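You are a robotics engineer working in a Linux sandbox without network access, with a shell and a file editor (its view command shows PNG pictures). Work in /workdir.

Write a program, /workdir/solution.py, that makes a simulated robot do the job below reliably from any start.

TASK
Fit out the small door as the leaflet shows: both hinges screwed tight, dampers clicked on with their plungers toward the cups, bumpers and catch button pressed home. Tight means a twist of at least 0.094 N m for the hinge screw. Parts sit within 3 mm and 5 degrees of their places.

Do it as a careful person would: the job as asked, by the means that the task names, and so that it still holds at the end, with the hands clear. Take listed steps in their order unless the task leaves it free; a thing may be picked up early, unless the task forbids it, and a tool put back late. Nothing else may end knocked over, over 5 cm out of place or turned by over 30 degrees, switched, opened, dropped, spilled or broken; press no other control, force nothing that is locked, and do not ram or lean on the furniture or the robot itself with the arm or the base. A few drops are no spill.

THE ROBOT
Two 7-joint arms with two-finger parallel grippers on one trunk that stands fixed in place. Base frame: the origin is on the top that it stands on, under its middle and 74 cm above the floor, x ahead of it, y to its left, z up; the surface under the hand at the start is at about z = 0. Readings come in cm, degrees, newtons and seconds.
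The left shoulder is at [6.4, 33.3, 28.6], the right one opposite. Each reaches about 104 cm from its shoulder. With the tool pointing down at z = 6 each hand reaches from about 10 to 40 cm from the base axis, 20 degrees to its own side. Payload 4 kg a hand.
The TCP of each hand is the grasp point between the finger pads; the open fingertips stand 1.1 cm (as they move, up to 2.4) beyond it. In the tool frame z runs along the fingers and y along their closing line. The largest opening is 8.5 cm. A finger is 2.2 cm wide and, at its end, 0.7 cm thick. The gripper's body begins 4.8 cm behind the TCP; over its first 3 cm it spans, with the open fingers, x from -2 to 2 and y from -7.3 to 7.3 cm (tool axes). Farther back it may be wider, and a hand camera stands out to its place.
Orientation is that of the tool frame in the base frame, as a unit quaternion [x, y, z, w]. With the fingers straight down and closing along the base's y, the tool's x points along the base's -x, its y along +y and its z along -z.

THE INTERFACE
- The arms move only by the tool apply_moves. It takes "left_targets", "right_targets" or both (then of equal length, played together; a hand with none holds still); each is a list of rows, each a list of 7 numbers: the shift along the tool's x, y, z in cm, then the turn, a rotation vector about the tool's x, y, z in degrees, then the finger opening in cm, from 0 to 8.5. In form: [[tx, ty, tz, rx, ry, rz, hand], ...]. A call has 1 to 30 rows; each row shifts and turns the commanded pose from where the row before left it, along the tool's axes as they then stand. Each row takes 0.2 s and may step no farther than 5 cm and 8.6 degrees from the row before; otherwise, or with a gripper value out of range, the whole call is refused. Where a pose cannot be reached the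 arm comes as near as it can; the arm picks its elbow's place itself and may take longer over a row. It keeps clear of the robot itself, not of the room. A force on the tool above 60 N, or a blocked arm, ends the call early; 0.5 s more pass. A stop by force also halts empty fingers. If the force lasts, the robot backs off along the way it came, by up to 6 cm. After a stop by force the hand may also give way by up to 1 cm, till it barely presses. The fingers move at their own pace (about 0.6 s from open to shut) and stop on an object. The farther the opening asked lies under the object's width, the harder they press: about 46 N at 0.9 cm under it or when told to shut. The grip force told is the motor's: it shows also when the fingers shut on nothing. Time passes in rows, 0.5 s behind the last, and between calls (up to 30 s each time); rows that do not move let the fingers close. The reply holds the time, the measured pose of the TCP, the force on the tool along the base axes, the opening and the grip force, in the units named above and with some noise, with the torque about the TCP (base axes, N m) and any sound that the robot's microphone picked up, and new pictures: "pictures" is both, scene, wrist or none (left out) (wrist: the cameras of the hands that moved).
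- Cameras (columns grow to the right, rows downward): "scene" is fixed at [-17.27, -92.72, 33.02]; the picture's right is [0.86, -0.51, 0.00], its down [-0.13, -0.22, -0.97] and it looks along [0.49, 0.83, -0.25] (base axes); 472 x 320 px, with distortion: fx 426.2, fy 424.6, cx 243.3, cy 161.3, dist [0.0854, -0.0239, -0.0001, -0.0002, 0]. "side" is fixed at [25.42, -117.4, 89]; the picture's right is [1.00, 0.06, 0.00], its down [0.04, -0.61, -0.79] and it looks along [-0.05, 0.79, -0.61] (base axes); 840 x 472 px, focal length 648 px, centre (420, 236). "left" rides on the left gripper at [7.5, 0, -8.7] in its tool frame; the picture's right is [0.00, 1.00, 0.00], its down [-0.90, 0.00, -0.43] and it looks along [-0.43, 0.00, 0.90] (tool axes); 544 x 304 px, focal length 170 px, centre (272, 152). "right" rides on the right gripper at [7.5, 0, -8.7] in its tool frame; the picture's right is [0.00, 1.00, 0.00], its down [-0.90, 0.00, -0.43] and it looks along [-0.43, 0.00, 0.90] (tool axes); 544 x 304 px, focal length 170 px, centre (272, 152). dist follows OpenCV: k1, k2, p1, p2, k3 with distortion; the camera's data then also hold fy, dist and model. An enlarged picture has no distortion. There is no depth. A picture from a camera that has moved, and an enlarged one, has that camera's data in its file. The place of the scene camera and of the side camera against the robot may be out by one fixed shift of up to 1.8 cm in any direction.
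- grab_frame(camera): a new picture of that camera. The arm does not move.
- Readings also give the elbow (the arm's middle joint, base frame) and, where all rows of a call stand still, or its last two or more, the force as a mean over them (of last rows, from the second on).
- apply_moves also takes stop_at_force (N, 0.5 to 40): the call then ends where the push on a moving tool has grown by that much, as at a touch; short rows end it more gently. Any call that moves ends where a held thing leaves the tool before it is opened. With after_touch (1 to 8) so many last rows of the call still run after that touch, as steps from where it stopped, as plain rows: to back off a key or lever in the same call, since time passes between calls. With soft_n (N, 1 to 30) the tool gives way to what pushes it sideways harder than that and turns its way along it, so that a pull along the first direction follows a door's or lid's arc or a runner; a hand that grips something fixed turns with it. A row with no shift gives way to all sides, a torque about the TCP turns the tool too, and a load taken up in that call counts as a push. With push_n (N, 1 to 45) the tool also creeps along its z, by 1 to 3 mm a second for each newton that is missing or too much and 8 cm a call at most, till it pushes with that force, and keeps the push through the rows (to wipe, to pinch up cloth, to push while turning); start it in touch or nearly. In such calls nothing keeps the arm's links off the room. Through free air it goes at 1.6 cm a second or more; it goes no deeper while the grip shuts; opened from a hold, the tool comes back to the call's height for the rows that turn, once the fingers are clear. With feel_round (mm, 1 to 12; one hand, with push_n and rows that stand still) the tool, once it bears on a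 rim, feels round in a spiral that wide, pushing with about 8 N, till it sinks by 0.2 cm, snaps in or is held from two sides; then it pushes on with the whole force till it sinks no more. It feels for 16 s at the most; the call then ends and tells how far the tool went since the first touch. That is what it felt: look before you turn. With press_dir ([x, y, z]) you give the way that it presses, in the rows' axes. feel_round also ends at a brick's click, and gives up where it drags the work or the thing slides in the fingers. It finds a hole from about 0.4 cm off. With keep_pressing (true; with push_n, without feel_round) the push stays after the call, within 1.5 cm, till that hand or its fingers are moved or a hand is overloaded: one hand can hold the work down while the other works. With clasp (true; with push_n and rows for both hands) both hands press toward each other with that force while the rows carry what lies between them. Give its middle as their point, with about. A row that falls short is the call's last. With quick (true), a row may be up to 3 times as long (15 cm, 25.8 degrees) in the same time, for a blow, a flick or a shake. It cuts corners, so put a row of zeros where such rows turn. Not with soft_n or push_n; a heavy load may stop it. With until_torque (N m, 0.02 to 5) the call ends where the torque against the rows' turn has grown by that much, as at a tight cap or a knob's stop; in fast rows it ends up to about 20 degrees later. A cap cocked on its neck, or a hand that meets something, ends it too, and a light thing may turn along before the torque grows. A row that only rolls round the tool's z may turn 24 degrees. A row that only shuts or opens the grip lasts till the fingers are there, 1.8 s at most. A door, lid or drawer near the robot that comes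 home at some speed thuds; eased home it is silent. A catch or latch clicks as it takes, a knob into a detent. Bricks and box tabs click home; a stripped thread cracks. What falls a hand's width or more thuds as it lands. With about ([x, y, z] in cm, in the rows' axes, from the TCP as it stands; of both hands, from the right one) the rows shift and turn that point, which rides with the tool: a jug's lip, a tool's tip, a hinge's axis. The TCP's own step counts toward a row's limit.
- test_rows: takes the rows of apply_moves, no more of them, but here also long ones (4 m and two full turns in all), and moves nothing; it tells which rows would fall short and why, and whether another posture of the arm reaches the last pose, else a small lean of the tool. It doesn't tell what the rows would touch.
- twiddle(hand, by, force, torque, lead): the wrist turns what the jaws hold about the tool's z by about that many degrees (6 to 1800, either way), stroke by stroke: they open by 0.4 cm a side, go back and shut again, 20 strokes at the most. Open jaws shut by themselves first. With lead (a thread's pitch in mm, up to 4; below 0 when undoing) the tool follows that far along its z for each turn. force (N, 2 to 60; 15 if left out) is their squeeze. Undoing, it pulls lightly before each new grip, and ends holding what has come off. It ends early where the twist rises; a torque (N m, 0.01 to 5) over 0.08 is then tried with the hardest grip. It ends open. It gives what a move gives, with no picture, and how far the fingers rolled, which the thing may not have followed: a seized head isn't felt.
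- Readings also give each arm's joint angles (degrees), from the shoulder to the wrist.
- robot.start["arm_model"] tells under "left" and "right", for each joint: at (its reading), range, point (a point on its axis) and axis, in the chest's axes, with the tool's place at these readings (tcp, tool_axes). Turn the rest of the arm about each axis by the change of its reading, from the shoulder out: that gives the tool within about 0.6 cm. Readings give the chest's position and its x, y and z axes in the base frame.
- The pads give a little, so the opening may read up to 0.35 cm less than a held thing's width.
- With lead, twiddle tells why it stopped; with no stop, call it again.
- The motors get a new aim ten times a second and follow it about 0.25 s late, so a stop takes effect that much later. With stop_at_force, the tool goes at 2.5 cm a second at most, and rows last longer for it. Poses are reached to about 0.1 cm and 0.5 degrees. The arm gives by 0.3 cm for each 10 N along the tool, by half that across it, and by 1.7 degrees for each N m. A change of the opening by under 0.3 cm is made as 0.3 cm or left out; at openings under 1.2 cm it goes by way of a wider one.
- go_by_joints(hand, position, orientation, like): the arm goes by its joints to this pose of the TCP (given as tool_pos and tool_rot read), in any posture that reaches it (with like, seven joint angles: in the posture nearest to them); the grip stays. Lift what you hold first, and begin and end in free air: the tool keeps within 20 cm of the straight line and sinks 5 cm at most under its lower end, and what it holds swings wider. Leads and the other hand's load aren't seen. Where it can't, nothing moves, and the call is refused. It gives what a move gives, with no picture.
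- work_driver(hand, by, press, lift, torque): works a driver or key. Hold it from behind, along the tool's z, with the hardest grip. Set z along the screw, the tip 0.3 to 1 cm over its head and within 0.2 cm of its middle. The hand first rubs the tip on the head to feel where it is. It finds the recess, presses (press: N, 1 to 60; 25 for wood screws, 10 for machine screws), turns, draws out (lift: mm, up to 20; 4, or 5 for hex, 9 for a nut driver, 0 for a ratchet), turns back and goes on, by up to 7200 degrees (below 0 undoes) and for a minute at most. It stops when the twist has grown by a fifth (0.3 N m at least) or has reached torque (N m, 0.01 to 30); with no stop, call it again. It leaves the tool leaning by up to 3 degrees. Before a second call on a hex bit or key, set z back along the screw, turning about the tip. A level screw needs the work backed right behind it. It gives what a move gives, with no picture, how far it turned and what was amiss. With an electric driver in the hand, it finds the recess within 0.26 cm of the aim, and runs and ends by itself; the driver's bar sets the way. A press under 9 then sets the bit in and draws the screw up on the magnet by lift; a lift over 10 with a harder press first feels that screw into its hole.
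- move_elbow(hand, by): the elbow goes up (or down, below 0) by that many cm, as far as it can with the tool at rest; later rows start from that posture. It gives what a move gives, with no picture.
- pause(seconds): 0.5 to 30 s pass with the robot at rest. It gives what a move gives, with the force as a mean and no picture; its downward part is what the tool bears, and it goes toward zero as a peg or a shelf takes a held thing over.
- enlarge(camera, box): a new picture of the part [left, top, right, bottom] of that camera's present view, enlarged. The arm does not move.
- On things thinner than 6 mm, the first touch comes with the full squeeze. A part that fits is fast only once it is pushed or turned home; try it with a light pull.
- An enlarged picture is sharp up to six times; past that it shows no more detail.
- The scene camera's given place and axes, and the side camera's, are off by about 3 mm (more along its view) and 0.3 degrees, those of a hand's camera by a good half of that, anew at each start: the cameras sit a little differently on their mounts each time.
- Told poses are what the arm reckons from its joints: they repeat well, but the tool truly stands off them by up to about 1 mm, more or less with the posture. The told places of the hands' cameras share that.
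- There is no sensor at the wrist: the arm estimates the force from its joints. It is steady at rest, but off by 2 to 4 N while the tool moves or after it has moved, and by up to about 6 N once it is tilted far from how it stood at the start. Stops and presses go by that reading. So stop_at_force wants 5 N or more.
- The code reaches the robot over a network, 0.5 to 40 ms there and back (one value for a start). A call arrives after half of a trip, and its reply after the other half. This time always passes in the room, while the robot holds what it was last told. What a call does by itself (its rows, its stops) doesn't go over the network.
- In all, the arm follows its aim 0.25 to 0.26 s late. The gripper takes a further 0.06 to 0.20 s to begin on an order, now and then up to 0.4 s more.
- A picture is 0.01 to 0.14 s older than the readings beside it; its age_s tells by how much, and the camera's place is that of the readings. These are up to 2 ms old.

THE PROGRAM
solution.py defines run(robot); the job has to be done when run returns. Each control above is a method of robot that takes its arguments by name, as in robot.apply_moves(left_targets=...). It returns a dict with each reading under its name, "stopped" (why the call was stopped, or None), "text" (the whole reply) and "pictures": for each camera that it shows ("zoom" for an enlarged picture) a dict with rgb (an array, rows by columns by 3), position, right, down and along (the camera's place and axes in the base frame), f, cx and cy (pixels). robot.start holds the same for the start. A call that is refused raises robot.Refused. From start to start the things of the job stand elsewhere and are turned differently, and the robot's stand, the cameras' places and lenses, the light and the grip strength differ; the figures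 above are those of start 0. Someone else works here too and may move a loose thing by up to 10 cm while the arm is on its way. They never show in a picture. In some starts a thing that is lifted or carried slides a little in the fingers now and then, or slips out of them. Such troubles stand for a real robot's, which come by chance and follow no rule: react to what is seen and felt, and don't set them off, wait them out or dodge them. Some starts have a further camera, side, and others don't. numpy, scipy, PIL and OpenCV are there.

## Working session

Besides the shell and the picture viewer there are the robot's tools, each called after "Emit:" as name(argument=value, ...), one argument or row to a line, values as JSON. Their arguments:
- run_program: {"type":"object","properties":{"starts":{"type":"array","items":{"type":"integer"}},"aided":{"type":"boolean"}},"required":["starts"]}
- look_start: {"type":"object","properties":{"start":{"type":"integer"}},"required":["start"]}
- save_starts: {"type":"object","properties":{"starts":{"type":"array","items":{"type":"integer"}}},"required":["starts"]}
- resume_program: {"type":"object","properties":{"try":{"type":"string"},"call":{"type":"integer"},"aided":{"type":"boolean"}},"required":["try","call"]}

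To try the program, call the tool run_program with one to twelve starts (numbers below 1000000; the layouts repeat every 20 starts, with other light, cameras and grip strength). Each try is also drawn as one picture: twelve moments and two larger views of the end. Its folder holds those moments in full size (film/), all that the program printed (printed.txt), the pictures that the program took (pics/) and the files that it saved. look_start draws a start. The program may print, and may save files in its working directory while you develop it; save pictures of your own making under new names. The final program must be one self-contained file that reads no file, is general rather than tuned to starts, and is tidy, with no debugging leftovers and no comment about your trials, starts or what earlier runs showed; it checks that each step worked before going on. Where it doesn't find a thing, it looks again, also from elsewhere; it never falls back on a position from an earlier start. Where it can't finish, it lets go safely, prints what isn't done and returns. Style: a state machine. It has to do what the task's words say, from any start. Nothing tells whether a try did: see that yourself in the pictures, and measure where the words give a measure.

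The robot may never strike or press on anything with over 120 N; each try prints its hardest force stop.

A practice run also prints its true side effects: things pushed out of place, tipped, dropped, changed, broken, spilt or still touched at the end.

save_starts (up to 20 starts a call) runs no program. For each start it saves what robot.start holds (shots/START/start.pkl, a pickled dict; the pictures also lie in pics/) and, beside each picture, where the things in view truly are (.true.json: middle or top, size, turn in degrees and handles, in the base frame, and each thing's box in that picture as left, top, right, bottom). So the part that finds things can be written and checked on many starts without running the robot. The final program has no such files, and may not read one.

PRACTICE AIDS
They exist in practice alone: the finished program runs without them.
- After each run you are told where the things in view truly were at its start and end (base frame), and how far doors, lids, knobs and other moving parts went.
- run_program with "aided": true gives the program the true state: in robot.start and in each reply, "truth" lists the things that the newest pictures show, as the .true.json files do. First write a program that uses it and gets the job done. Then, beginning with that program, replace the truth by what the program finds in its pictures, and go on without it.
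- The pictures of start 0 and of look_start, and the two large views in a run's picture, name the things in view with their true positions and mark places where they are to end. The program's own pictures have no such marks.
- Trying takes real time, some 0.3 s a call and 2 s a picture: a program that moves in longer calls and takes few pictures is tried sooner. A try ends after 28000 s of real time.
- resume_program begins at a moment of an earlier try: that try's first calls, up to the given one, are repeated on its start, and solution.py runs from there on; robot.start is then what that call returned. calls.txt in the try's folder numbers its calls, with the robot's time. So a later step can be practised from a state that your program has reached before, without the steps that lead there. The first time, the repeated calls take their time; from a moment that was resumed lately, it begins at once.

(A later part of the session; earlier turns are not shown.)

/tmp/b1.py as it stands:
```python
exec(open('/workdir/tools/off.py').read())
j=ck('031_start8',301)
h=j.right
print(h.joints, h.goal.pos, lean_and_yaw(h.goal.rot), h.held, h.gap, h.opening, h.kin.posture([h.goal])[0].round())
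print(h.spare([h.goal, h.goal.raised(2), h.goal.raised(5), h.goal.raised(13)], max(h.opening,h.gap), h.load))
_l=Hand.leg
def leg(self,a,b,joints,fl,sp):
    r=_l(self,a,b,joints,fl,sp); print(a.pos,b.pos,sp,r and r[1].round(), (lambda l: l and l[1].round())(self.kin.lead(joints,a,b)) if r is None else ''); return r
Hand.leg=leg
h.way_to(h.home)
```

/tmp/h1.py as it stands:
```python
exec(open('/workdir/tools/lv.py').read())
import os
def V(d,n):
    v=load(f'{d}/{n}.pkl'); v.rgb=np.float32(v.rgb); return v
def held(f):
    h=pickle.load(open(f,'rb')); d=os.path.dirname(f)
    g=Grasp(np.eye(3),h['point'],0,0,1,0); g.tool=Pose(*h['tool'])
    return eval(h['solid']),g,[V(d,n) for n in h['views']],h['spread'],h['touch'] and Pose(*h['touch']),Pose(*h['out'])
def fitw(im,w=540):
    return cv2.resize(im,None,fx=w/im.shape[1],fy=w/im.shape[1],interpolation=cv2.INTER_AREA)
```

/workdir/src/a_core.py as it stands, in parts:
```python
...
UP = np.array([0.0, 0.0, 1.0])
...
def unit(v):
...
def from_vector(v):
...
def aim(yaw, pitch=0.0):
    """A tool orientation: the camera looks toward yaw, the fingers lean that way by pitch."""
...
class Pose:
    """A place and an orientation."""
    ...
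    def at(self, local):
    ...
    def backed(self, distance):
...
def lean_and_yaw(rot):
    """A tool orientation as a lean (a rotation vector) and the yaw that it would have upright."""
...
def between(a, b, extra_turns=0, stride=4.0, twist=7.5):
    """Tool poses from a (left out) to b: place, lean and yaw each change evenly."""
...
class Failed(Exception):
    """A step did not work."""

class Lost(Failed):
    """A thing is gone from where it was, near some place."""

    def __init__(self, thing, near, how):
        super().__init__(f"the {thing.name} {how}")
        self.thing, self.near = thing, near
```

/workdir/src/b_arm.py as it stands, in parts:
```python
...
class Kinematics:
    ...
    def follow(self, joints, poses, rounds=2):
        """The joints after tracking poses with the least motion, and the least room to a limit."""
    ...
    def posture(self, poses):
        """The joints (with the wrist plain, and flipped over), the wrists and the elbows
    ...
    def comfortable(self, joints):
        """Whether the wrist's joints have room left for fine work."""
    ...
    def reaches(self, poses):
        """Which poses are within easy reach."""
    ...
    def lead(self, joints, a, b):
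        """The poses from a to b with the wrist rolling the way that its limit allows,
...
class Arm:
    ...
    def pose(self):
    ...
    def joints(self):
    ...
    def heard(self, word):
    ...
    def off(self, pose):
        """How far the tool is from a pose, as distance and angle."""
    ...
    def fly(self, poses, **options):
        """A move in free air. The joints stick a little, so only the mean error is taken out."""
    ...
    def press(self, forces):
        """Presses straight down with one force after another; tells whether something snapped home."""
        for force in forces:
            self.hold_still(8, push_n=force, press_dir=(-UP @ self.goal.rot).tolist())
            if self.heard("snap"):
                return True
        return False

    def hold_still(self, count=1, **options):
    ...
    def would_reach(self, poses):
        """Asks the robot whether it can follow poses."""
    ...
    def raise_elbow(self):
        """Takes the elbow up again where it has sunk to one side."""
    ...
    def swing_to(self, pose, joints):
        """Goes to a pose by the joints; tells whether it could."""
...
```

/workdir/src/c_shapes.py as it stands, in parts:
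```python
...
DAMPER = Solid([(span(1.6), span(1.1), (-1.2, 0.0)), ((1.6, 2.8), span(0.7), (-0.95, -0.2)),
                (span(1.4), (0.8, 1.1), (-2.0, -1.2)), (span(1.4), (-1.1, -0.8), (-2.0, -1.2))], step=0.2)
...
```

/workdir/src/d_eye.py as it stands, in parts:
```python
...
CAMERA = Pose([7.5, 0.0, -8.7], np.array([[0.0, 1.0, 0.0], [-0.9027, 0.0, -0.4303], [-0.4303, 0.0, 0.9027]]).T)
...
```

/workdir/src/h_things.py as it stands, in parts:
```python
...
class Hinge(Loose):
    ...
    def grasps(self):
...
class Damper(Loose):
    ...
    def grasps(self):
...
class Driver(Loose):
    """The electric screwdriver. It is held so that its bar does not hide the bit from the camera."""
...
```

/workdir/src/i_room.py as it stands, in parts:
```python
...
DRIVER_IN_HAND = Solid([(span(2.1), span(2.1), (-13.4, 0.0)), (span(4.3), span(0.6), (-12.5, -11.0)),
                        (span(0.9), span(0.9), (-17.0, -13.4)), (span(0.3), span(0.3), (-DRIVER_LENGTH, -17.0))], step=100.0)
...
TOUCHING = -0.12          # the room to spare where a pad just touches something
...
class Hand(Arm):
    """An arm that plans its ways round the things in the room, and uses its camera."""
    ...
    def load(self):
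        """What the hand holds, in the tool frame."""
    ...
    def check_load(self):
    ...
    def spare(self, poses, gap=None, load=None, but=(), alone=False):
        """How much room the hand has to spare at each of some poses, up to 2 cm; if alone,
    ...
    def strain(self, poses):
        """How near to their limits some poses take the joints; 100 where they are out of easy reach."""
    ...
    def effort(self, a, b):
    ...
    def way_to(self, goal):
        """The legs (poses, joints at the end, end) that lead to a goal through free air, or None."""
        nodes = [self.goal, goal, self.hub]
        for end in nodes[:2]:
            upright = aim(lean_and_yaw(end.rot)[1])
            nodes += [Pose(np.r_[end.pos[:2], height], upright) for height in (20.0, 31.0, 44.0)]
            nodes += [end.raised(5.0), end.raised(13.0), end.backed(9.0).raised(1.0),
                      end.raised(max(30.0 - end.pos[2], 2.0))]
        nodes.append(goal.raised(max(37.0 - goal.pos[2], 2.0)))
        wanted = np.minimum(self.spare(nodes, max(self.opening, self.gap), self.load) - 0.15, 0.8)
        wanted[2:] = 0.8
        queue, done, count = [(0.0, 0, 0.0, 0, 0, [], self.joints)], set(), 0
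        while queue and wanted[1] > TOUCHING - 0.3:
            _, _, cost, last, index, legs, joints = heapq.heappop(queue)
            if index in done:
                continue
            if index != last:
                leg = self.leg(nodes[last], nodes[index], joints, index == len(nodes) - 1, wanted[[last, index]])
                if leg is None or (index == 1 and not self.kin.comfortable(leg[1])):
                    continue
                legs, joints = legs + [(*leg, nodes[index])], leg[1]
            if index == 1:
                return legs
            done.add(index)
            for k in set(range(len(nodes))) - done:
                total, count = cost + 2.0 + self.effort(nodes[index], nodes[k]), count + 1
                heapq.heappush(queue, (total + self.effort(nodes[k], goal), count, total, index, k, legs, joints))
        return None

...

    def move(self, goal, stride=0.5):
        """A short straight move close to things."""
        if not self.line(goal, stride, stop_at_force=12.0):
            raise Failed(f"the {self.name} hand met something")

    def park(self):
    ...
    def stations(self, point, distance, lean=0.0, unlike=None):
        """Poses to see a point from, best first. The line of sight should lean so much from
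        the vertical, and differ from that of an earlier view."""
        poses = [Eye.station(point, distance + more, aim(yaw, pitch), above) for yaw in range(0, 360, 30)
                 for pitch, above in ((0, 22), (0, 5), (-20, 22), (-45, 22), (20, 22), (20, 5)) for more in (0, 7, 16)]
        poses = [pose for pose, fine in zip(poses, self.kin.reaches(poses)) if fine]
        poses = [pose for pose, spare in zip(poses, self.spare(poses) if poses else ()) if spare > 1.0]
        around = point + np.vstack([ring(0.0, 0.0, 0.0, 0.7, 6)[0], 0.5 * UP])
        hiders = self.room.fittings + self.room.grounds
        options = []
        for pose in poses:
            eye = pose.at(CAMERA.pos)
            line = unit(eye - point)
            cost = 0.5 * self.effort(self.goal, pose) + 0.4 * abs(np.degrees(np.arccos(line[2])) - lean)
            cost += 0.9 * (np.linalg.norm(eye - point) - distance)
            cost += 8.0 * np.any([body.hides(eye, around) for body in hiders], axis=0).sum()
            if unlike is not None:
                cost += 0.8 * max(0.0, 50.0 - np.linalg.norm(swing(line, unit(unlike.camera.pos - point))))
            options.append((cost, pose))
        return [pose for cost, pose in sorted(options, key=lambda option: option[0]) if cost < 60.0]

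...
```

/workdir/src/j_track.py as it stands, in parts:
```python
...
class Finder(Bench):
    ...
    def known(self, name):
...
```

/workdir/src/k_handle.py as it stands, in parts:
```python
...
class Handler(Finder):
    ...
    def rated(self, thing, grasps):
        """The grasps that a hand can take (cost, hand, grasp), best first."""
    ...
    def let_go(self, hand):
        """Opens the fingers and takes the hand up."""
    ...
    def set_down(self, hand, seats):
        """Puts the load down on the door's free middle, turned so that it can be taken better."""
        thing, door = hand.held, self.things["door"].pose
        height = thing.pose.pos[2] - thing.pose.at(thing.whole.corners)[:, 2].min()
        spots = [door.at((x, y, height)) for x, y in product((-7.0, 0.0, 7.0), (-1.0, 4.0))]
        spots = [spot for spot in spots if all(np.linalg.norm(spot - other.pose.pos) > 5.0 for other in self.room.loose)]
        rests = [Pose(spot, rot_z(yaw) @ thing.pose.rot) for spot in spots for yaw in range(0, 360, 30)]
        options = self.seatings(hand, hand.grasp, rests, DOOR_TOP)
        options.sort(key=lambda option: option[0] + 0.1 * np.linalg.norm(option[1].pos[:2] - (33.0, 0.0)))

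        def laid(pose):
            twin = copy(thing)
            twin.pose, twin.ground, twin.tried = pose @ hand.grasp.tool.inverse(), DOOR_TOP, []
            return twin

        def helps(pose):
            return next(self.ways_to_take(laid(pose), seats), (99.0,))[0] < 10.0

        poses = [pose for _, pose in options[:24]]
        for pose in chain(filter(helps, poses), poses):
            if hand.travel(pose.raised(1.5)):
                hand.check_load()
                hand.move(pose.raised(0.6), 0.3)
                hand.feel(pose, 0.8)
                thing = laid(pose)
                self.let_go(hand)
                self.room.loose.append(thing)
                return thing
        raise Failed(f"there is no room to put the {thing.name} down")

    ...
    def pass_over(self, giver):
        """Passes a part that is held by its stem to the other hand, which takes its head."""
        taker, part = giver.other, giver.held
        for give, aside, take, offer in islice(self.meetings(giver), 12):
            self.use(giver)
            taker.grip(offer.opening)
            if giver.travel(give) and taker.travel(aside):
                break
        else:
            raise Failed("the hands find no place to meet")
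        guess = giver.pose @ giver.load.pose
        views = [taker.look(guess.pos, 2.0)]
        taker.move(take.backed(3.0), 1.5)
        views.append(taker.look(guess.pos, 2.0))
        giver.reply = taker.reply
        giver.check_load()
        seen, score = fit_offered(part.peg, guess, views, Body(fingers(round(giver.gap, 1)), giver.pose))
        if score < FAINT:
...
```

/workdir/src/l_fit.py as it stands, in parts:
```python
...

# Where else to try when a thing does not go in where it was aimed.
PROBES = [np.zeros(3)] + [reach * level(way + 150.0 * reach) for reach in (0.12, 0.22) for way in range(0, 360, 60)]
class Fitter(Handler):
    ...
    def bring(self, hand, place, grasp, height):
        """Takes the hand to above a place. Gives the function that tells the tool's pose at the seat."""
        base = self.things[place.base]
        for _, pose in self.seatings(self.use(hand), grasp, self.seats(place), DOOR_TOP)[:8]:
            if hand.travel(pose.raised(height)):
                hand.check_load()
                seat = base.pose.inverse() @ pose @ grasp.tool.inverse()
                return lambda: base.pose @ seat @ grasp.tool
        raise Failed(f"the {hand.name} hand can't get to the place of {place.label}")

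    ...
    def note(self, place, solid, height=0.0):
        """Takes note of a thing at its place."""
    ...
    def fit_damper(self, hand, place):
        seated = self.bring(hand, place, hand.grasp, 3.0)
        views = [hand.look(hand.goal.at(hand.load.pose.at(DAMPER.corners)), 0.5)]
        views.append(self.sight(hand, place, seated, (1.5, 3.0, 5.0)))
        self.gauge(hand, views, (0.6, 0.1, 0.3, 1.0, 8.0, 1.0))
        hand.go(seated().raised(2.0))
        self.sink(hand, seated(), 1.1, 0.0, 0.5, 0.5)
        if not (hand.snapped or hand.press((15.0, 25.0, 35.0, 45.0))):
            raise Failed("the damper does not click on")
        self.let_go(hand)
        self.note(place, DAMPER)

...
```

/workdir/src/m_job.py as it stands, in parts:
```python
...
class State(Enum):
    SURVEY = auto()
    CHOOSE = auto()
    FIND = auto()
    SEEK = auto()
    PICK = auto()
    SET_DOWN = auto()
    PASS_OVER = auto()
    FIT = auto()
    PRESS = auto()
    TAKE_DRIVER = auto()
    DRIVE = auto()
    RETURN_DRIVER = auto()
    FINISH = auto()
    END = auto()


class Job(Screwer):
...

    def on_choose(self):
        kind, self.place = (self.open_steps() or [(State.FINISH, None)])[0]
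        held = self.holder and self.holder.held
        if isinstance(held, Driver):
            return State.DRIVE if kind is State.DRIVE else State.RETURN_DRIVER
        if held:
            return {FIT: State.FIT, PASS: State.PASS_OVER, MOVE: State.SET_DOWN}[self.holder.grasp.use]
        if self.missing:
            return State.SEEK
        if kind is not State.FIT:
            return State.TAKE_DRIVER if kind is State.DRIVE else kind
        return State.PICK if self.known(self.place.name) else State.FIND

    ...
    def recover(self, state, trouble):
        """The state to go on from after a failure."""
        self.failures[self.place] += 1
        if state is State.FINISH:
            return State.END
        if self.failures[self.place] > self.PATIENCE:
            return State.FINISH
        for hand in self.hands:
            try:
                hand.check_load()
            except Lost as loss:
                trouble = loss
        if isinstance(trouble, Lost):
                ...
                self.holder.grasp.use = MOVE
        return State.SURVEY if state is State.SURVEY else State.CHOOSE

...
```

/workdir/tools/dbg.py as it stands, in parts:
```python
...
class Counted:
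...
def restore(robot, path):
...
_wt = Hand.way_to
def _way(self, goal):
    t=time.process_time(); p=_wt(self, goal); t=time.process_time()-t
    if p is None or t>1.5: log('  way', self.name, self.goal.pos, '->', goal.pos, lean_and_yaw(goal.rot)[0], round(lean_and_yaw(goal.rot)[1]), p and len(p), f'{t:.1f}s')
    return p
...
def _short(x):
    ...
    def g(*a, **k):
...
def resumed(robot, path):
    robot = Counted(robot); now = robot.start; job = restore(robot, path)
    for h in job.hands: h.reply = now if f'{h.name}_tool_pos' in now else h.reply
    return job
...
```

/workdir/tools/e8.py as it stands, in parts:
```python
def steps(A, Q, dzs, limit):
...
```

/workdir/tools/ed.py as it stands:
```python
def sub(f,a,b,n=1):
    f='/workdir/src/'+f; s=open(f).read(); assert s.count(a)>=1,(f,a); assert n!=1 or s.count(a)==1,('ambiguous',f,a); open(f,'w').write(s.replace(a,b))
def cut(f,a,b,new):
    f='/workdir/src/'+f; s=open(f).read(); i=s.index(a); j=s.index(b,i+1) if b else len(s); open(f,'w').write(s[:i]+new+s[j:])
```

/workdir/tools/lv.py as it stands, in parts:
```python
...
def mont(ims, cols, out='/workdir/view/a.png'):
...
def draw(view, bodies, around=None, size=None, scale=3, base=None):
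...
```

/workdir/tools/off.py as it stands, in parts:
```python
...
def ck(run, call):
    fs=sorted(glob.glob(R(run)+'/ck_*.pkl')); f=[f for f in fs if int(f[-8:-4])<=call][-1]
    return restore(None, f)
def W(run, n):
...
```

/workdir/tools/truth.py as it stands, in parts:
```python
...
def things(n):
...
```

```bash
cd /workdir && sed -i "s/j=ck('031_start8',301)/j=ck('031_start8',265)/" /tmp/b1.py && python3 /tmp/b1.py | awk 'NR<6 || /\] \[ *[-0-9]+\. .*\. *\] *$/' | cut -c1-170 | head -40; cat > /tmp/b7.py <<'E'
exec(open('/workdir/tools/off.py').read())
j=ck('031_start2',76)
print([_short(t) for t in j.room.loose])
t=j.known('hinge')[0]; j.place=j.steps[0][1]
opts=j.rated(t,t.grasps()); print([(round(c,1),h.name,round(lean_and_yaw((t.pose@g.tool).rot)[1])) for c,h,g in opts])
v=W('031_start2',68)
mont([draw(v,j.room.loose,None,None,0.7)],1)
E
python3 /tmp/b7.py | sed 's/np.float64//g'
```

```text
[ 112.2   48.6  -21.8  132.1 -145.5  -54.1  -17.5] [  5.63 -19.67   4.69] (array([-22.51, -38.94,   0.  ]), 150.05105307869707) None 8.52 8.5 [[[ 129.   46.   -0.  133.  

 [[ 129.   46.    0.  133. -159.  -47.    1.]]]
[2. 2. 2. 2.]
[  5.63 -19.67   4.69] [ 26. -56.  33.] [0.8 0.8] None None
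[  5.63 -19.67   4.69] [  5.63 -19.67   9.69] [0.8 0.8] [ 110.   40.  -26.  132. -151.  -62.  -12.] 
[  5.63 -19.67   4.69] [  5.63 -19.67  17.69] [0.8 0.8] [ 105.   26.  -30.  128. -158.  -76.   -3.] 
[  5.63 -19.67   4.69] [  0.12 -16.48  12.06] [0.8 0.8] [ 112.   40.  -28.  120. -156.  -73.   -9.] 
[  5.63 -19.67   4.69] [  5.63 -19.67  30.  ] [0.8 0.8] [ 100.   10.  -33.  117. -163.  -98.   12.] 
['hinge@[45.93 27.18  2.34]y-178.5t2.9', 'damper@[31.81 26.71  4.7 ]y2.1t0.0', 'damper@[39.67 26.4   4.7 ]y2.5t0.0']
[((7.5), 'left', -179), ((8.3), 'left', 1), ((9.1), 'right', -179), ((10.0), 'right', 1)]
```

View /workdir/view/a.png

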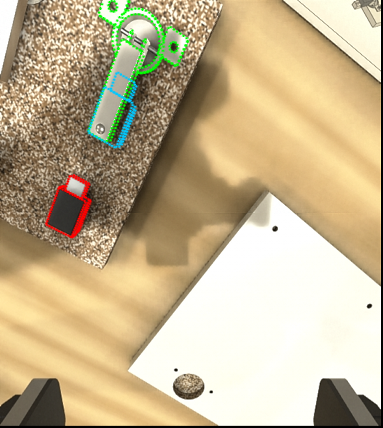

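```bash
cd /workdir && cat > /tmp/b8.py <<'E'
exec(open('/workdir/tools/off.py').read())
import time
rng=np.random.default_rng(int(sys.argv[1])); bad=0; n=0; ng=0; T=0
def put(h,pose,joints):
    h.goal=pose; h.reply=dict(h.reply); h.reply[f'{h.name}_tool_pos']=pose.pos; h.reply[f'{h.name}_tool_rot']=Rotation.from_matrix(pose.rot).as_quat(); h.reply[f'{h.name}_joint angles']=joints
    h.reply[f'{h.name}_elbow']=h.kin.posture([pose])[2][0]
def raised(h,pose,joints):
    P=h.kin.posture([pose])[0][:,0]; k=int(P[0,5]*joints[5]<0); q=P[k].copy()
    return q if np.all(q>h.kin.low) and np.all(q<h.kin.high) and np.abs(q-joints).max()<90 and abs(joints[2])>25 else joints
for run in ('031_start8','031_start13','031_start17','031_start2'):
    j=ck(run,70); j.things['driver']=Driver(j.things['driver'].pose)
    for h in j.hands: put(h,h.home,h.kin.posture([h.home])[0][0,0]); h.opening=2.0; h.reply[f'{h.name}_finger_gap']=2.0
    for k in range(22):
        h=j.hands[k%2]
        while True:
            p=Pose([rng.uniform(10,46),-h.side*rng.uniform(-50,30),rng.uniform(4,12)],aim(rng.uniform(0,360),rng.choice([0,0,20,-20,40,-40,50,-50])))
            if h.kin.reaches([p])[0] and h.spare([p])[0]>0.5: break
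        t=time.process_time(); legs=h.way_to(p); n+=1
        if legs is None: ng+=1; print('no way to',h.name,p.pos,lean_and_yaw(p.rot)[0].round(),round(lean_and_yaw(p.rot)[1]),h.kin.posture([p])[0][:,0].round().tolist(), h.strain([p]).round(1)); continue
        put(h,p,raised(h,p,legs[-1][1]))
        if h.way_to(h.home) is None: bad+=1; print('STUCK',h.name,p.pos,lean_and_yaw(p.rot)[0].round(),round(lean_and_yaw(p.rot)[1]),h.joints.round())
        T+=time.process_time()-t
        put(h,h.home,h.kin.posture([h.home])[0][0,0])
print(n,'no way',ng,'stuck',bad,'time',T/n)
E
python3 - <<'E'
exec(open('/workdir/tools/ed.py').read())
sub('i_room.py','''            nodes += [end.raised(5.0), end.raised(13.0), end.backed(9.0).raised(1.0),
                      end.raised(max(30.0 - end.pos[2], 2.0))]
        nodes.append(goal.raised(max(37.0 - goal.pos[2], 2.0)))''','''            nodes += [end.raised(5.0), end.raised(13.0), end.backed(9.0).raised(1.0),
                      end.raised(max(30.0 - end.pos[2], 2.0))]
        nodes += [end.raised(max(36.0 - end.pos[2], 3.0)) for end in nodes[:2]]''')
sub('i_room.py','''        for pose in poses:
            eye = pose.at(CAMERA.pos)
            line = unit(eye - point)
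            cost = 0.5 * self.effort(self.goal, pose) +''','''        for pose, strain in zip(poses, self.strain(poses) if poses else ()):
            eye = pose.at(CAMERA.pos)
            line = unit(eye - point)
            cost = 3.0 * strain + 0.5 * self.effort(self.goal, pose) +''')
E
(python3 /tmp/b8.py 1 > /tmp/o1 & python3 /tmp/b8.py 2 > /tmp/o2; wait; cat /tmp/o1 /tmp/o2) | cut -c1-200
```

```text
STUCK left [ 20.66 -24.17  10.28] [ 0. -0.  0.] 5 [ 76.  49.   0.  70.   0.  61. 100.]
STUCK left [20.15 -5.38  7.74] [-19.  -8.   0.] 112 [ 61.  27. -12. 131.  76.   7. -77.]Traceback (most recent call last):
  File "/tmp/b8.py", line 11, in <module>
    j=ck(run,70); j.things['driver']=Driver(j.things['driver'].pose)
  File "<string>", line 11, in ck
IndexError: list index out of range
Traceback (most recent call last):
  File "/tmp/b8.py", line 11, in <module>
    j=ck(run,70); j.things['driver']=Driver(j.things['driver'].pose)
  File "<string>", line 11, in ck
IndexError: list index out of range
```

```bash
cd /workdir && sed -i 's/j=ck(run,70)/j=restore(None,sorted(glob.glob(R(run)+"\/ck_*.pkl"))[0])/' /tmp/b8.py && cat > /tmp/b9.py <<'E'
exec(open('/tmp/b8.py').read().split('for run in')[0])
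run=sys.argv[2]
j=restore(None,sorted(glob.glob(R(run)+"/ck_*.pkl"))[0])
for h in j.hands: put(h,h.home,h.kin.posture([h.home])[0][0,0]); h.opening=2.0; h.reply[f'{h.name}_finger_gap']=2.0
h=j.left
_l=Hand.leg
def leg(self,a,b,joints,fl,sp):
    r=_l(self,a,b,joints,fl,sp); l=self.kin.lead(joints,a,b)
    if r or l: print(a.pos,b.pos,sp,r and r[1].round(), (l[1].round(), self.spare(l[0]).min()) if r is None else '')
    return r
Hand.leg=leg
for p,q in ((Pose([20.66,-24.17,10.28],aim(5)),[76,49,0,70,0,61,100]),(Pose([20.15,-5.38,7.74],from_vector([-19,-8,0])@aim(112)),[61,27,-12,131,76,7,-77])):
    put(h,p,h.kin.follow(q,[p,p])[0]); print('==',h.joints,h.spare([p]), h.kin.reaches([h.home]))
    h.way_to(h.home)
E
python3 /tmp/b9.py 1 031_start8 | cut -c1-170 | head -70
```

```text
== [75.61 48.5   0.22 70.5  -0.19 61.   99.63] [0.59] [ True]
[ 20.66 -24.17  10.28] [26. 56. 33.] [0.44 0.8 ] None (array([ 43., -16.,  76., 104.,  16.,  80., -16.]), np.float64(2.0))
[ 20.66 -24.17  10.28] [26. 56. 31.] [0.44 0.8 ] None (array([ 44., -15.,  79., 107.,  15.,  76., -14.]), np.float64(2.0))
[ 20.66 -24.17  10.28] [26. 56. 35.] [0.44 0.8 ] None (array([ 43., -17.,  74., 101.,  16.,  84., -17.]), np.float64(2.0))
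[ 20.66 -24.17  10.28] [ 20.66 -24.17  15.28] [0.44 0.8 ] [ 76.  45.   0.  67.  -0.  68. 100.] 
[ 20.66 -24.17  10.28] [26. 56. 36.] [0.44 0.8 ] None (array([ 43., -17.,  73.,  99.,  17.,  86., -17.]), np.float64(2.0))
[ 20.66 -24.17  10.28] [26. 56. 38.] [0.44 0.8 ] None (array([ 43., -18.,  72.,  96.,  17.,  90., -18.]), np.float64(2.0))
[ 20.66 -24.17  10.28] [ 20.66 -24.17  20.  ] [0.44 0.8 ] None (array([ 76.,  43.,   0.,  62.,  -0.,  75., 100.]), np.float64(0.5959320434861474))
[ 20.66 -24.17  10.28] [ 20.66 -24.17  20.28] [0.44 0.8 ] None (array([ 76.,  43.,   0.,  62.,  -0.,  75., 100.]), np.float64(0.5962398685708726))
[ 20.66 -24.17  10.28] [ 20.66 -24.17  23.28] [0.44 0.8 ] None (array([ 76.,  42.,   0.,  59.,  -0.,  80., 100.]), np.float64(0.5959650247452258))
[ 20.66 -24.17  15.28] [26. 56. 33.] [0.8 0.8] None (array([ 42., -15.,  76., 104.,  15.,  80., -14.]), np.float64(2.0))
[ 20.66 -24.17  10.28] [26. 56. 43.] [0.44 0.8 ] None (array([ 45., -18.,  71.,  87.,  17.,  99., -18.]), np.float64(2.0))
[ 20.66 -24.17  15.28] [26. 56. 31.] [0.8 0.8] None (array([ 43., -14.,  79., 107.,  14.,  76., -13.]), np.float64(2.0))
[ 20.66 -24.17  15.28] [26. 56. 35.] [0.8 0.8] None (array([ 42., -16.,  74., 101.,  15.,  84., -15.]), np.float64(2.0))
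[ 20.66 -24.17  10.28] [26. 56. 44.] [0.44 0.8 ] None (array([ 46., -17.,  71.,  85.,  17., 101., -17.]), np.float64(2.0))
[ 20.66 -24.17  15.28] [26. 56. 36.] [0.8 0.8] None (array([ 42., -16.,  73.,  99.,  16.,  86., -16.]), np.float64(2.0))
[ 20.66 -24.17  15.28] [ 20.66 -24.17  20.  ] [0.8 0.8] None (array([ 76.,  43.,   0.,  62.,  -0.,  75., 100.]), np.float64(0.6095203222261832))
[ 20.66 -24.17  15.28] [ 20.66 -24.17  20.28] [0.8 0.8] None (array([ 76.,  43.,   0.,  62.,  -0.,  75., 100.]), np.float64(0.6099820598532711))
[ 20.66 -24.17  10.28] [ 20.66 -24.17  30.  ] [0.44 0.8 ] None (array([ 76.,  41.,   0.,  48.,  -0.,  91., 100.]), np.float64(0.5982539241252222))
[ 20.66 -24.17  10.28] [26. 56. 46.] [0.44 0.8 ] None (array([ 47., -17.,  72.,  81.,  17., 104., -17.]), np.float64(2.0))
[ 20.66 -24.17  10.28] [ 20.66 -24.17  31.  ] [0.44 0.8 ] None (array([ 76.,  41.,   0.,  46.,  -0.,  93., 100.]), np.float64(0.5966356436798071))
[ 20.66 -24.17  15.28] [26. 56. 38.] [0.8 0.8] None (array([ 42., -17.,  72.,  96.,  16.,  89., -16.]), np.float64(2.0))
[ 20.66 -24.17  15.28] [ 20.66 -24.17  23.28] [0.8 0.8] None (array([ 76.,  42.,   0.,  59.,  -0.,  80., 100.]), np.float64(0.6105317475045665))
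[ 20.66 -24.17  10.28] [ 20.66 -24.17  36.  ] [0.44 0.8 ] None (array([ 76.,  42.,   1.,  34.,  -0., 103., 100.]), np.float64(0.5973643724518104))
[ 20.66 -24.17  15.28] [26. 56. 43.] [0.8 0.8] None (array([ 44., -17.,  71.,  87.,  16.,  99., -16.]), np.float64(2.0))
[ 20.66 -24.17  15.28] [ 20.66 -24.17  30.  ] [0.8 0.8] None (array([ 76.,  41.,   0.,  48.,  -0.,  91., 100.]), np.float64(0.6138738484244469))
[ 20.66 -24.17  15.28] [ 20.66 -24.17  31.  ] [0.8 0.8] None (array([ 76.,  41.,   0.,  46.,  -0.,  93., 100.]), np.float64(0.6146983799013909))
[ 20.66 -24.17  15.28] [26. 56. 44.] [0.8 0.8] None (array([ 44., -16.,  71.,  85.,  16., 100., -16.]), np.float64(2.0))
[ 20.66 -24.17  15.28] [26. 56. 46.] [0.8 0.8] None (array([ 46., -16.,  72.,  81.,  15., 104., -15.]), np.float64(2.0))
[ 20.66 -24.17  15.28] [ 20.66 -24.17  36.  ] [0.8 0.8] None (array([ 76.,  42.,   1.,  34.,  -0., 103., 100.]), np.float64(0.6131262732186843))
[ 20.66 -24.17  10.28] [32. 14. 36.] [0.44 0.8 ] None (array([ 79.,   0.,  44.,  97.,  -0.,  83., -35.]), np.float64(1.9321755752611498))
[ 20.66 -24.17  15.28] [32. 14. 36.] [0.8 0.8] None (array([ 77.,   0.,  42.,  97.,  -0.,  83., -35.]), np.float64(1.9449426098779554))
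== [ 68.34  26.85  -2.8  132.37  83.54   2.49 -85.7 ] [2.] [ True]
[20.15 -5.38  7.74] [20.15 -5.38 12.74] [0.8 0.8] [ 43.  23. -35. 129.  55.  19. -56.] 
[20.15 -5.38  7.74] [18.92 -2.46 17.16] [0.8 0.8] None (array([ 27.,  15., -51., 130.,  38.,  25., -40.]), np.float64(2.0))
[20.15 -5.38  7.74] [26. 56. 38.] [0.8 0.8] None (array([-114.,   35., -111.,   93.,   33.,  100.,  -40.]), np.float64(2.0))
[20.15 -5.38  7.74] [20.15 -5.38 20.74] [0.8 0.8] None (array([ 23.,  16., -58., 121.,  32.,  33., -33.]), np.float64(2.0))
[20.15 -5.38 12.74] [26. 56. 33.] [0.8 0.8] None (array([-114.,   37., -109.,  101.,   35.,   92.,  -43.]), np.float64(2.0))
[20.15 -5.38 12.74] [26. 56. 31.] [0.8 0.8] None (array([-115.,   36., -106.,  104.,   34.,   87.,  -41.]), np.float64(2.0))
[20.15 -5.38 12.74] [18.92 -2.46 17.16] [0.8 0.8] None (array([ 27.,  15., -52., 130.,  38.,  25., -41.]), np.float64(2.0))
[20.15 -5.38  7.74] [32. 14. 36.] [0.8 0.8] None (array([-18.,   5., -58.,  94.,   4.,  83., -40.]), np.float64(2.0))
[20.15 -5.38 12.74] [26. 56. 35.] [0.8 0.8] None (array([-114.,   36., -110.,   98.,   34.,   95.,  -41.]), np.float64(2.0))
[20.15 -5.38  7.74] [26. 56. 43.] [0.8 0.8] None (array([-111.,   34., -114.,   84.,   33.,  108.,  -40.]), np.float64(2.0))
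[20.15 -5.38 12.74] [26. 56. 36.] [0.8 0.8] None (array([-114.,   36., -110.,   96.,   34.,   97.,  -41.]), np.float64(2.0))
[20.15 -5.38  7.74] [26. 56. 44.] [0.8 0.8] None (array([-110.,   35., -114.,   82.,   33.,  111.,  -41.]), np.float64(2.0))
[20.15 -5.38 12.74] [20.15 -5.38 20.74] [0.8 0.8] None (array([ 23.,  16., -57., 121.,  32.,  33., -33.]), np.float64(2.0))
[20.15 -5.38  7.74] [20.15 -5.38 30.  ] [0.8 0.8] None (array([  4.,   8., -73., 109.,  14.,  49., -15.]), np.float64(2.0))
[20.15 -5.38  7.74] [20.15 -5.38 20.  ] [0.8 0.8] None (array([ 31.,  32., -58., 101.,  30.,  64., -31.]), np.float64(2.0))
[20.15 -5.38 12.74] [32. 14. 36.] [0.8 0.8] None (array([-15.,   4., -54.,  94.,   3.,  83., -40.]), np.float64(2.0))
[20.15 -5.38  7.74] [20.15 -5.38 36.  ] [0.8 0.8] None (array([ -8.,   2., -79., 100.,   4.,  59.,  -4.]), np.float64(2.0))
[20.15 -5.38 12.74] [20.15 -5.38 30.  ] [0.8 0.8] None (array([  4.,   8., -72., 109.,  14.,  49., -15.]), np.float64(2.0))
[20.15 -5.38 12.74] [20.15 -5.38 20.  ] [0.8 0.8] None (array([ 33.,  30., -55., 102.,  28.,  63., -29.]), np.float64(2.0))
[20.15 -5.38  7.74] [20.15 -5.38 31.  ] [0.8 0.8] None (array([ 27.,  26., -64.,  88.,  23.,  81., -24.]), np.float64(2.0))
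[20.15 -5.38 12.74] [20.15 -5.38 36.  ] [0.8 0.8] None (array([ -7.,   2., -78., 100.,   3.,  59.,  -4.]), np.float64(2.0))
[20.15 -5.38 12.74] [20.15 -5.38 31.  ] [0.8 0.8] None (array([ 29.,  24., -60.,  88.,  21.,  80., -23.]), np.float64(2.0))
[20.15 -5.38  7.74] [20.15 -5.38 44.  ] [0.8 0.8] None (array([ 32.,  23., -64.,  65.,  22., 103., -21.]), np.float64(2.0))
[20.15 -5.38 12.74] [20.15 -5.38 44.  ] [0.8 0.8] None (array([ 33.,  23., -62.,  65.,  21., 103., -20.]), np.float64(2.0))
```

```bash
cd /workdir && python3 - <<'E'
exec(open('/workdir/tools/ed.py').read())
sub('a_core.py','''class Lost(Failed):''','''class Stuck(Failed):
    """An arm finds no way from where it is."""


class Lost(Failed):''')
cut('i_room.py','    def leg(','    def move(','''    def leg(self, a, b, joints, flipped, spares, loose):
        """The poses from a to b (none where both are high enough to go by the joints) and the joints
        at the end; None where the way is barred. It needs some room to spare at each end, and
        unless loose, the elbow has to stay up."""
        long_load = self.load is not None and self.load.solid is DRIVER_IN_HAND
        if min(a.pos[2], b.pos[2]) > 29.0 and not long_load:
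            postures = self.kin.posture([b])[0][:, 0][::-1 if flipped else 1]
            easy = postures[self.kin.easy(postures)]
            if self.kin.reaches([b])[0] and (easy[0, 5] * joints[5] > 0.0 or min(a.pos[2], b.pos[2]) > 35.0):
                return [], easy[0]
        leg = None if flipped else self.kin.lead(joints, a, b)
        if leg is None or (abs(leg[1][2]) > max(40.0, abs(joints[2]) + 10.0) and not (long_load or loose)):
            return None
        close = [pose for p, q in zip([a] + leg[0], leg[0]) for pose in between(p, q, 0, 2.0, 4.0)]
        away = np.linalg.norm([[pose.pos - end.pos for end in (a, b)] for pose in close], axis=2)
        wanted = np.where(away < 9.0, spares, np.maximum(spares, 0.3)).min(1)
        return leg if np.all(self.spare(close, max(self.opening, self.gap), self.load) > wanted) else None

    def way_to(self, goal, loose):
        """The legs (poses, joints at the end, end) that lead to a goal through free air, or None."""
        nodes = [self.goal, goal, self.hub]
        for end in nodes[:2]:
            upright = aim(lean_and_yaw(end.rot)[1])
            nodes += [Pose(np.r_[end.pos[:2], height], upright) for height in (20.0, 31.0, 44.0)]
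            nodes += [end.raised(5.0), end.raised(13.0), end.backed(9.0).raised(1.0),
                      end.raised(max(30.0 - end.pos[2], 2.0))]
        nodes += [end.raised(max(36.0 - end.pos[2], 3.0)) for end in nodes[:2]]
        wanted = np.full(len(nodes), 0.2 if loose else 0.8)
        wanted[:2] = np.minimum(self.spare(nodes[:2], max(self.opening, self.gap), self.load) - 0.15, wanted[:2])
        queue, done, count = [(0.0, 0, 0.0, 0, 0, [], self.joints)], set(), 0
        while queue and wanted[1] > TOUCHING - 0.3:
            _, _, cost, last, index, legs, joints = heapq.heappop(queue)
            if index in done:
                continue
            if index != last:
                leg = self.leg(nodes[last], nodes[index], joints, index == len(nodes) - 1, wanted[[last, index]], loose)
                if leg is None or (index == 1 and not self.kin.comfortable(leg[1])):
                    continue
                legs, joints = legs + [(*leg, nodes[index])], leg[1]
            if index == 1:
                return legs
            done.add(index)
            for k in set(range(len(nodes))) - done:
                total, count = cost + 2.0 + self.effort(nodes[index], nodes[k]), count + 1
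                heapq.heappush(queue, (total + self.effort(nodes[k], goal), count, total, index, k, legs, joints))
        return None

    def travel(self, goal, loose=False):
        """Goes to a goal; tells whether there was a way."""
        if self.effort(self.goal, goal) < 0.2:
            return self.line(goal)
        self.raise_elbow()
        legs = self.way_to(goal, loose)
        for by_rows, stage in groupby(legs or [], key=lambda leg: bool(leg[0])):
            stage = list(stage)
            poses = [pose for leg in stage for pose in leg[0]]
            if not by_rows:
                _, joints, end = stage[-1]
                arrived = self.swing_to(end, joints) or (
                    self.swing_to(self.hub, self.kin.posture([self.hub])[0][0, 0]) and self.swing_to(end, joints))
                self.check_load()
                if not arrived:
                    return False
            elif not self.would_reach(poses):
                return False
            elif not (self.fly(poses) or (self.off(poses[-1])[0] < 2.0 and self.line(poses[-1]))):
                self.check_load()
                raise Stuck(f"the {self.name} arm was held up on its way")
        return legs is not None

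    def go(self, goal):
        if not (self.travel(goal) or self.travel(goal, True)):
            raise Stuck(f"the {self.name} arm finds no way")

''')
sub('k_handle.py','raise Failed(f"there is no room to put','raise Stuck(f"there is no room to put')
sub('k_handle.py','raise Failed("the hands find no place','raise Stuck("the hands find no place')
sub('l_fit.py','''raise Failed(f"the {hand.name} hand can't get to''','''raise Stuck(f"the {hand.name} hand can't get to''')
sub('b_arm.py','''        for force in forces:
            self.hold_still(8, push_n=force, press_dir=(-UP @ self.goal.rot).tolist())
            if self.heard("snap"):
                return True
        return False
''','''        down = (-UP @ self.goal.rot).tolist()
        for force in forces:
            if not self.snapped:
                self.hold_still(8, push_n=force, press_dir=down)
                self.snapped = self.heard("snap")
        self.hold_still(8, push_n=5.0, press_dir=down)
        return self.snapped
''')
sub('b_arm.py','''"""Presses straight down with one force after another; tells whether something snapped home."""''','''"""Presses straight down with one force after another until something snaps home,
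        eases off, and tells whether it did."""''')
sub('l_fit.py','''        if not (hand.snapped or hand.press((15.0, 25.0, 35.0, 45.0))):
            raise Failed("the damper does not click on")
        self.let_go(hand)
        self.note(place, DAMPER)''','''        if not hand.press(PRESSES):
            raise Failed("the damper does not click on")
        self.note(place, DAMPER)
        self.let_go(hand)''')
sub('l_fit.py','hand.snapped or hand.press((15.0, 25.0, 35.0, 45.0))','hand.press(PRESSES)')
sub('l_fit.py','''# Where else to try''','''PRESSES = (15.0, 25.0, 35.0, 45.0)

# Where else to try''')
sub('m_job.py','''    SURVEY = auto()
''','''    SURVEY = auto()
    RETREAT = auto()
''')
sub('m_job.py','''    def on_choose(self):''','''    def on_retreat(self):
        for hand in sorted(self.hands, key=lambda hand: -hand.goal.pos[2]):
            hand.park()
        return State.CHOOSE

    def on_choose(self):''')
sub('m_job.py','''        return State.SURVEY if state is State.SURVEY else State.CHOOSE''','''        if state is State.SURVEY:
            return state
        return State.RETREAT if isinstance(trouble, Stuck) and state is not State.RETREAT else State.CHOOSE''')
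E
sed -i 's/def _way(self, goal):/def _way(self, goal, loose=False):/; s/p=_wt(self, goal);/p=_wt(self, goal, loose);/' tools/dbg.py
sed -i 's/if h.way_to(h.home) is None:/if h.way_to(h.home) is None and h.way_to(h.home,True) is None:/' /tmp/b8.py
(python3 /tmp/b8.py 1 > /tmp/o1 & python3 /tmp/b8.py 2 > /tmp/o2; wait; cat /tmp/o1 /tmp/o2) | cut -c1-200; W=200 tools/lg 031_start17 240 900 | grep -B9 TROUBLE | cut -c1-170 | sed 's/ | (.*//'
```

```text
88 no way 0 stuck 0 time 0.4694314352045455
88 no way 0 stuck 0 time 0.46507436771590865
[289 383s] feel right [ 24.03 -41.61 4.91] -> None
[291 384s] grip right 0.87 [ 0.1 0. -1.2]
[292 386s] lifted gap 0.87
[292 386s] STATE FIT screw 1
[299 392s] = fit_seated_hinge (v0299 [23.65 -0.53 2.15]y176.7t0.0) -> ([23.64 -0.52 2.15]y176.6t0.0 0.31)
[309 400s] feel right [26.3 2.23 5.36] -> 0.05
[312 401s] = held (v0299 v0311) shift [-0.04 -0.02 0.05] turn [-2.34 0.91 -0.01] score 0.13
[320 408s] feel right [24.53 2.31 5.39] -> None
[324 412s] = fit_standing (. [23.78 1.88 3.35]y176.6t0.0 v0324) -> ([23.69 1.55 3.35]y176.5t0.0 -0.04)
[324 412s] TROUBLE the screw does not stand in its hole
--
[558 703s] feel left [31.05 -1.96 4.51] -> -0.01
[568 711s] = identify ((v0564 v0568) [30.35 -2.54 1.9 ] .) -> screw80@[30.19 -2.53 2.4 ]y-135.8t80.0
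[568 711s] STATE PICK screw 3
[568 711s] > pick (right screw80@[30.19 -2.53 2.4 ]y-135.8t80.0 Pw0.5c-0.1) lean [ 0. 0. -0.] yaw -136 spare [1.83]
[577 732s] = refit (screw80@[30.19 -2.53 2.4 ]y-135.8t80.0 v0577 .) -> 0.46
[586 739s] feel right [29. -3.96 4.32] -> -0.00
[588 742s] stopped apply_moves stopped in row 1 (right hand): the held thing left the tool; the commanded pose is now the measured one
[588 742s] HELD right [29. -3.96 4.38] -> [29. -3.96 4.38] at [29.04 -3.9 4.76] [0.39 0.23] stopped in row 1 (right hand): the held thing left the tool; the commanded pos
[588 742s] grip right 0.0 [-1.4 -0.7 0.2]
[589 743s] TROUBLE the screw did not come between the fingers
--
[723 882s] feel left [ 22.92 -15.26 5.46] -> 0.19
[732 889s] feel left [ 22.81 -15.3 5.46] -> 0.19
[741 896s] feel left [ 22.78 -15.42 5.46] -> None
[745 899s] = fit_standing (. [ 22.88 -15.26 3.35]y176.9t0.0 v0745) -> ([ 22.67 -15.2 3.35]y177.0t0.0 0.26)
[745 899s] STATE PICK screw 4
[745 899s] > pick (right screw80@[ 16.22 -34.09 0.5 ]y-37.7t80.0 Mw0.9c2.6) lean [ 8. 29. -0.] yaw 165 spare [0.44]
[753 917s] = refit (screw80@[ 16.22 -34.09 0.5 ]y-37.7t80.0 v0753 .) -> 0.81
[762 924s] feel right [ 17.21 -34.39 2.69] -> -0.04
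[764 926s] grip right 0.0 [-1.7 -0.5 3.8]
[765 928s] TROUBLE the screw did not come between the fingers
```

```bash
cd /workdir; wc -l src/*.py tools/dbg.py; ls runs | tail -20; cat tools/mk; cat tools/e14.py; cat tools/e16.py
```

```text
   149 src/a_core.py
   230 src/b_arm.py
   177 src/c_shapes.py
   169 src/d_eye.py
    96 src/e_door.py
   132 src/f_fit.py
   170 src/g_find.py
   110 src/h_pegs.py
   149 src/h_things.py
   282 src/i_room.py
   110 src/j_survey.py
    80 src/j_track.py
   178 src/k_handle.py
   181 src/l_fit.py
    72 src/l_screw.py
   165 src/m_job.py
   169 tools/dbg.py
  2619 total
024_start54
024_start55
025_start0
025_start1
025_start17
026_start13
026_start17
026_start3
027_start13
027_start17
027_start3
028_start17
028_start3
029_start17
030_start13
030_start17
031_start13
031_start17
031_start2
031_start8
#!/bin/sh
cd /workdir; cat src/[a-z]_*.py tools/dbg.py "$@" > solution.py; python3 -m pyflakes solution.py 2>/dev/null | grep -v "imported but\|redefinition" | head; python3 -c "import ast;ast.parse(open('/workdir/solution.py').read())"
def run(robot):
    STOP[0] = lambda job, state: sum(job.failures.values()) >= 3
    Job(Counted(robot)).run()
_rd = Screwer.return_driver
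def _rd2(self):
    hand = self.right; pose = hand.held.pose @ hand.grasp.tool
    hole = np.r_[hand.held.pose.pos[:2], BLOCK_TOP]
    self.use(hand).go(pose.raised(9.0).shifted(-2.5 * pose.rot[:, 0]))
    v = hand.look(hole, 3.5); log('  hole view', v.name, hole)
    _rd(self)
Screwer.return_driver = _rd2
def run(robot):
    STOP[0] = lambda job, state: sum(job.failures.values()) >= 6
    Job(Counted(robot)).run()
```

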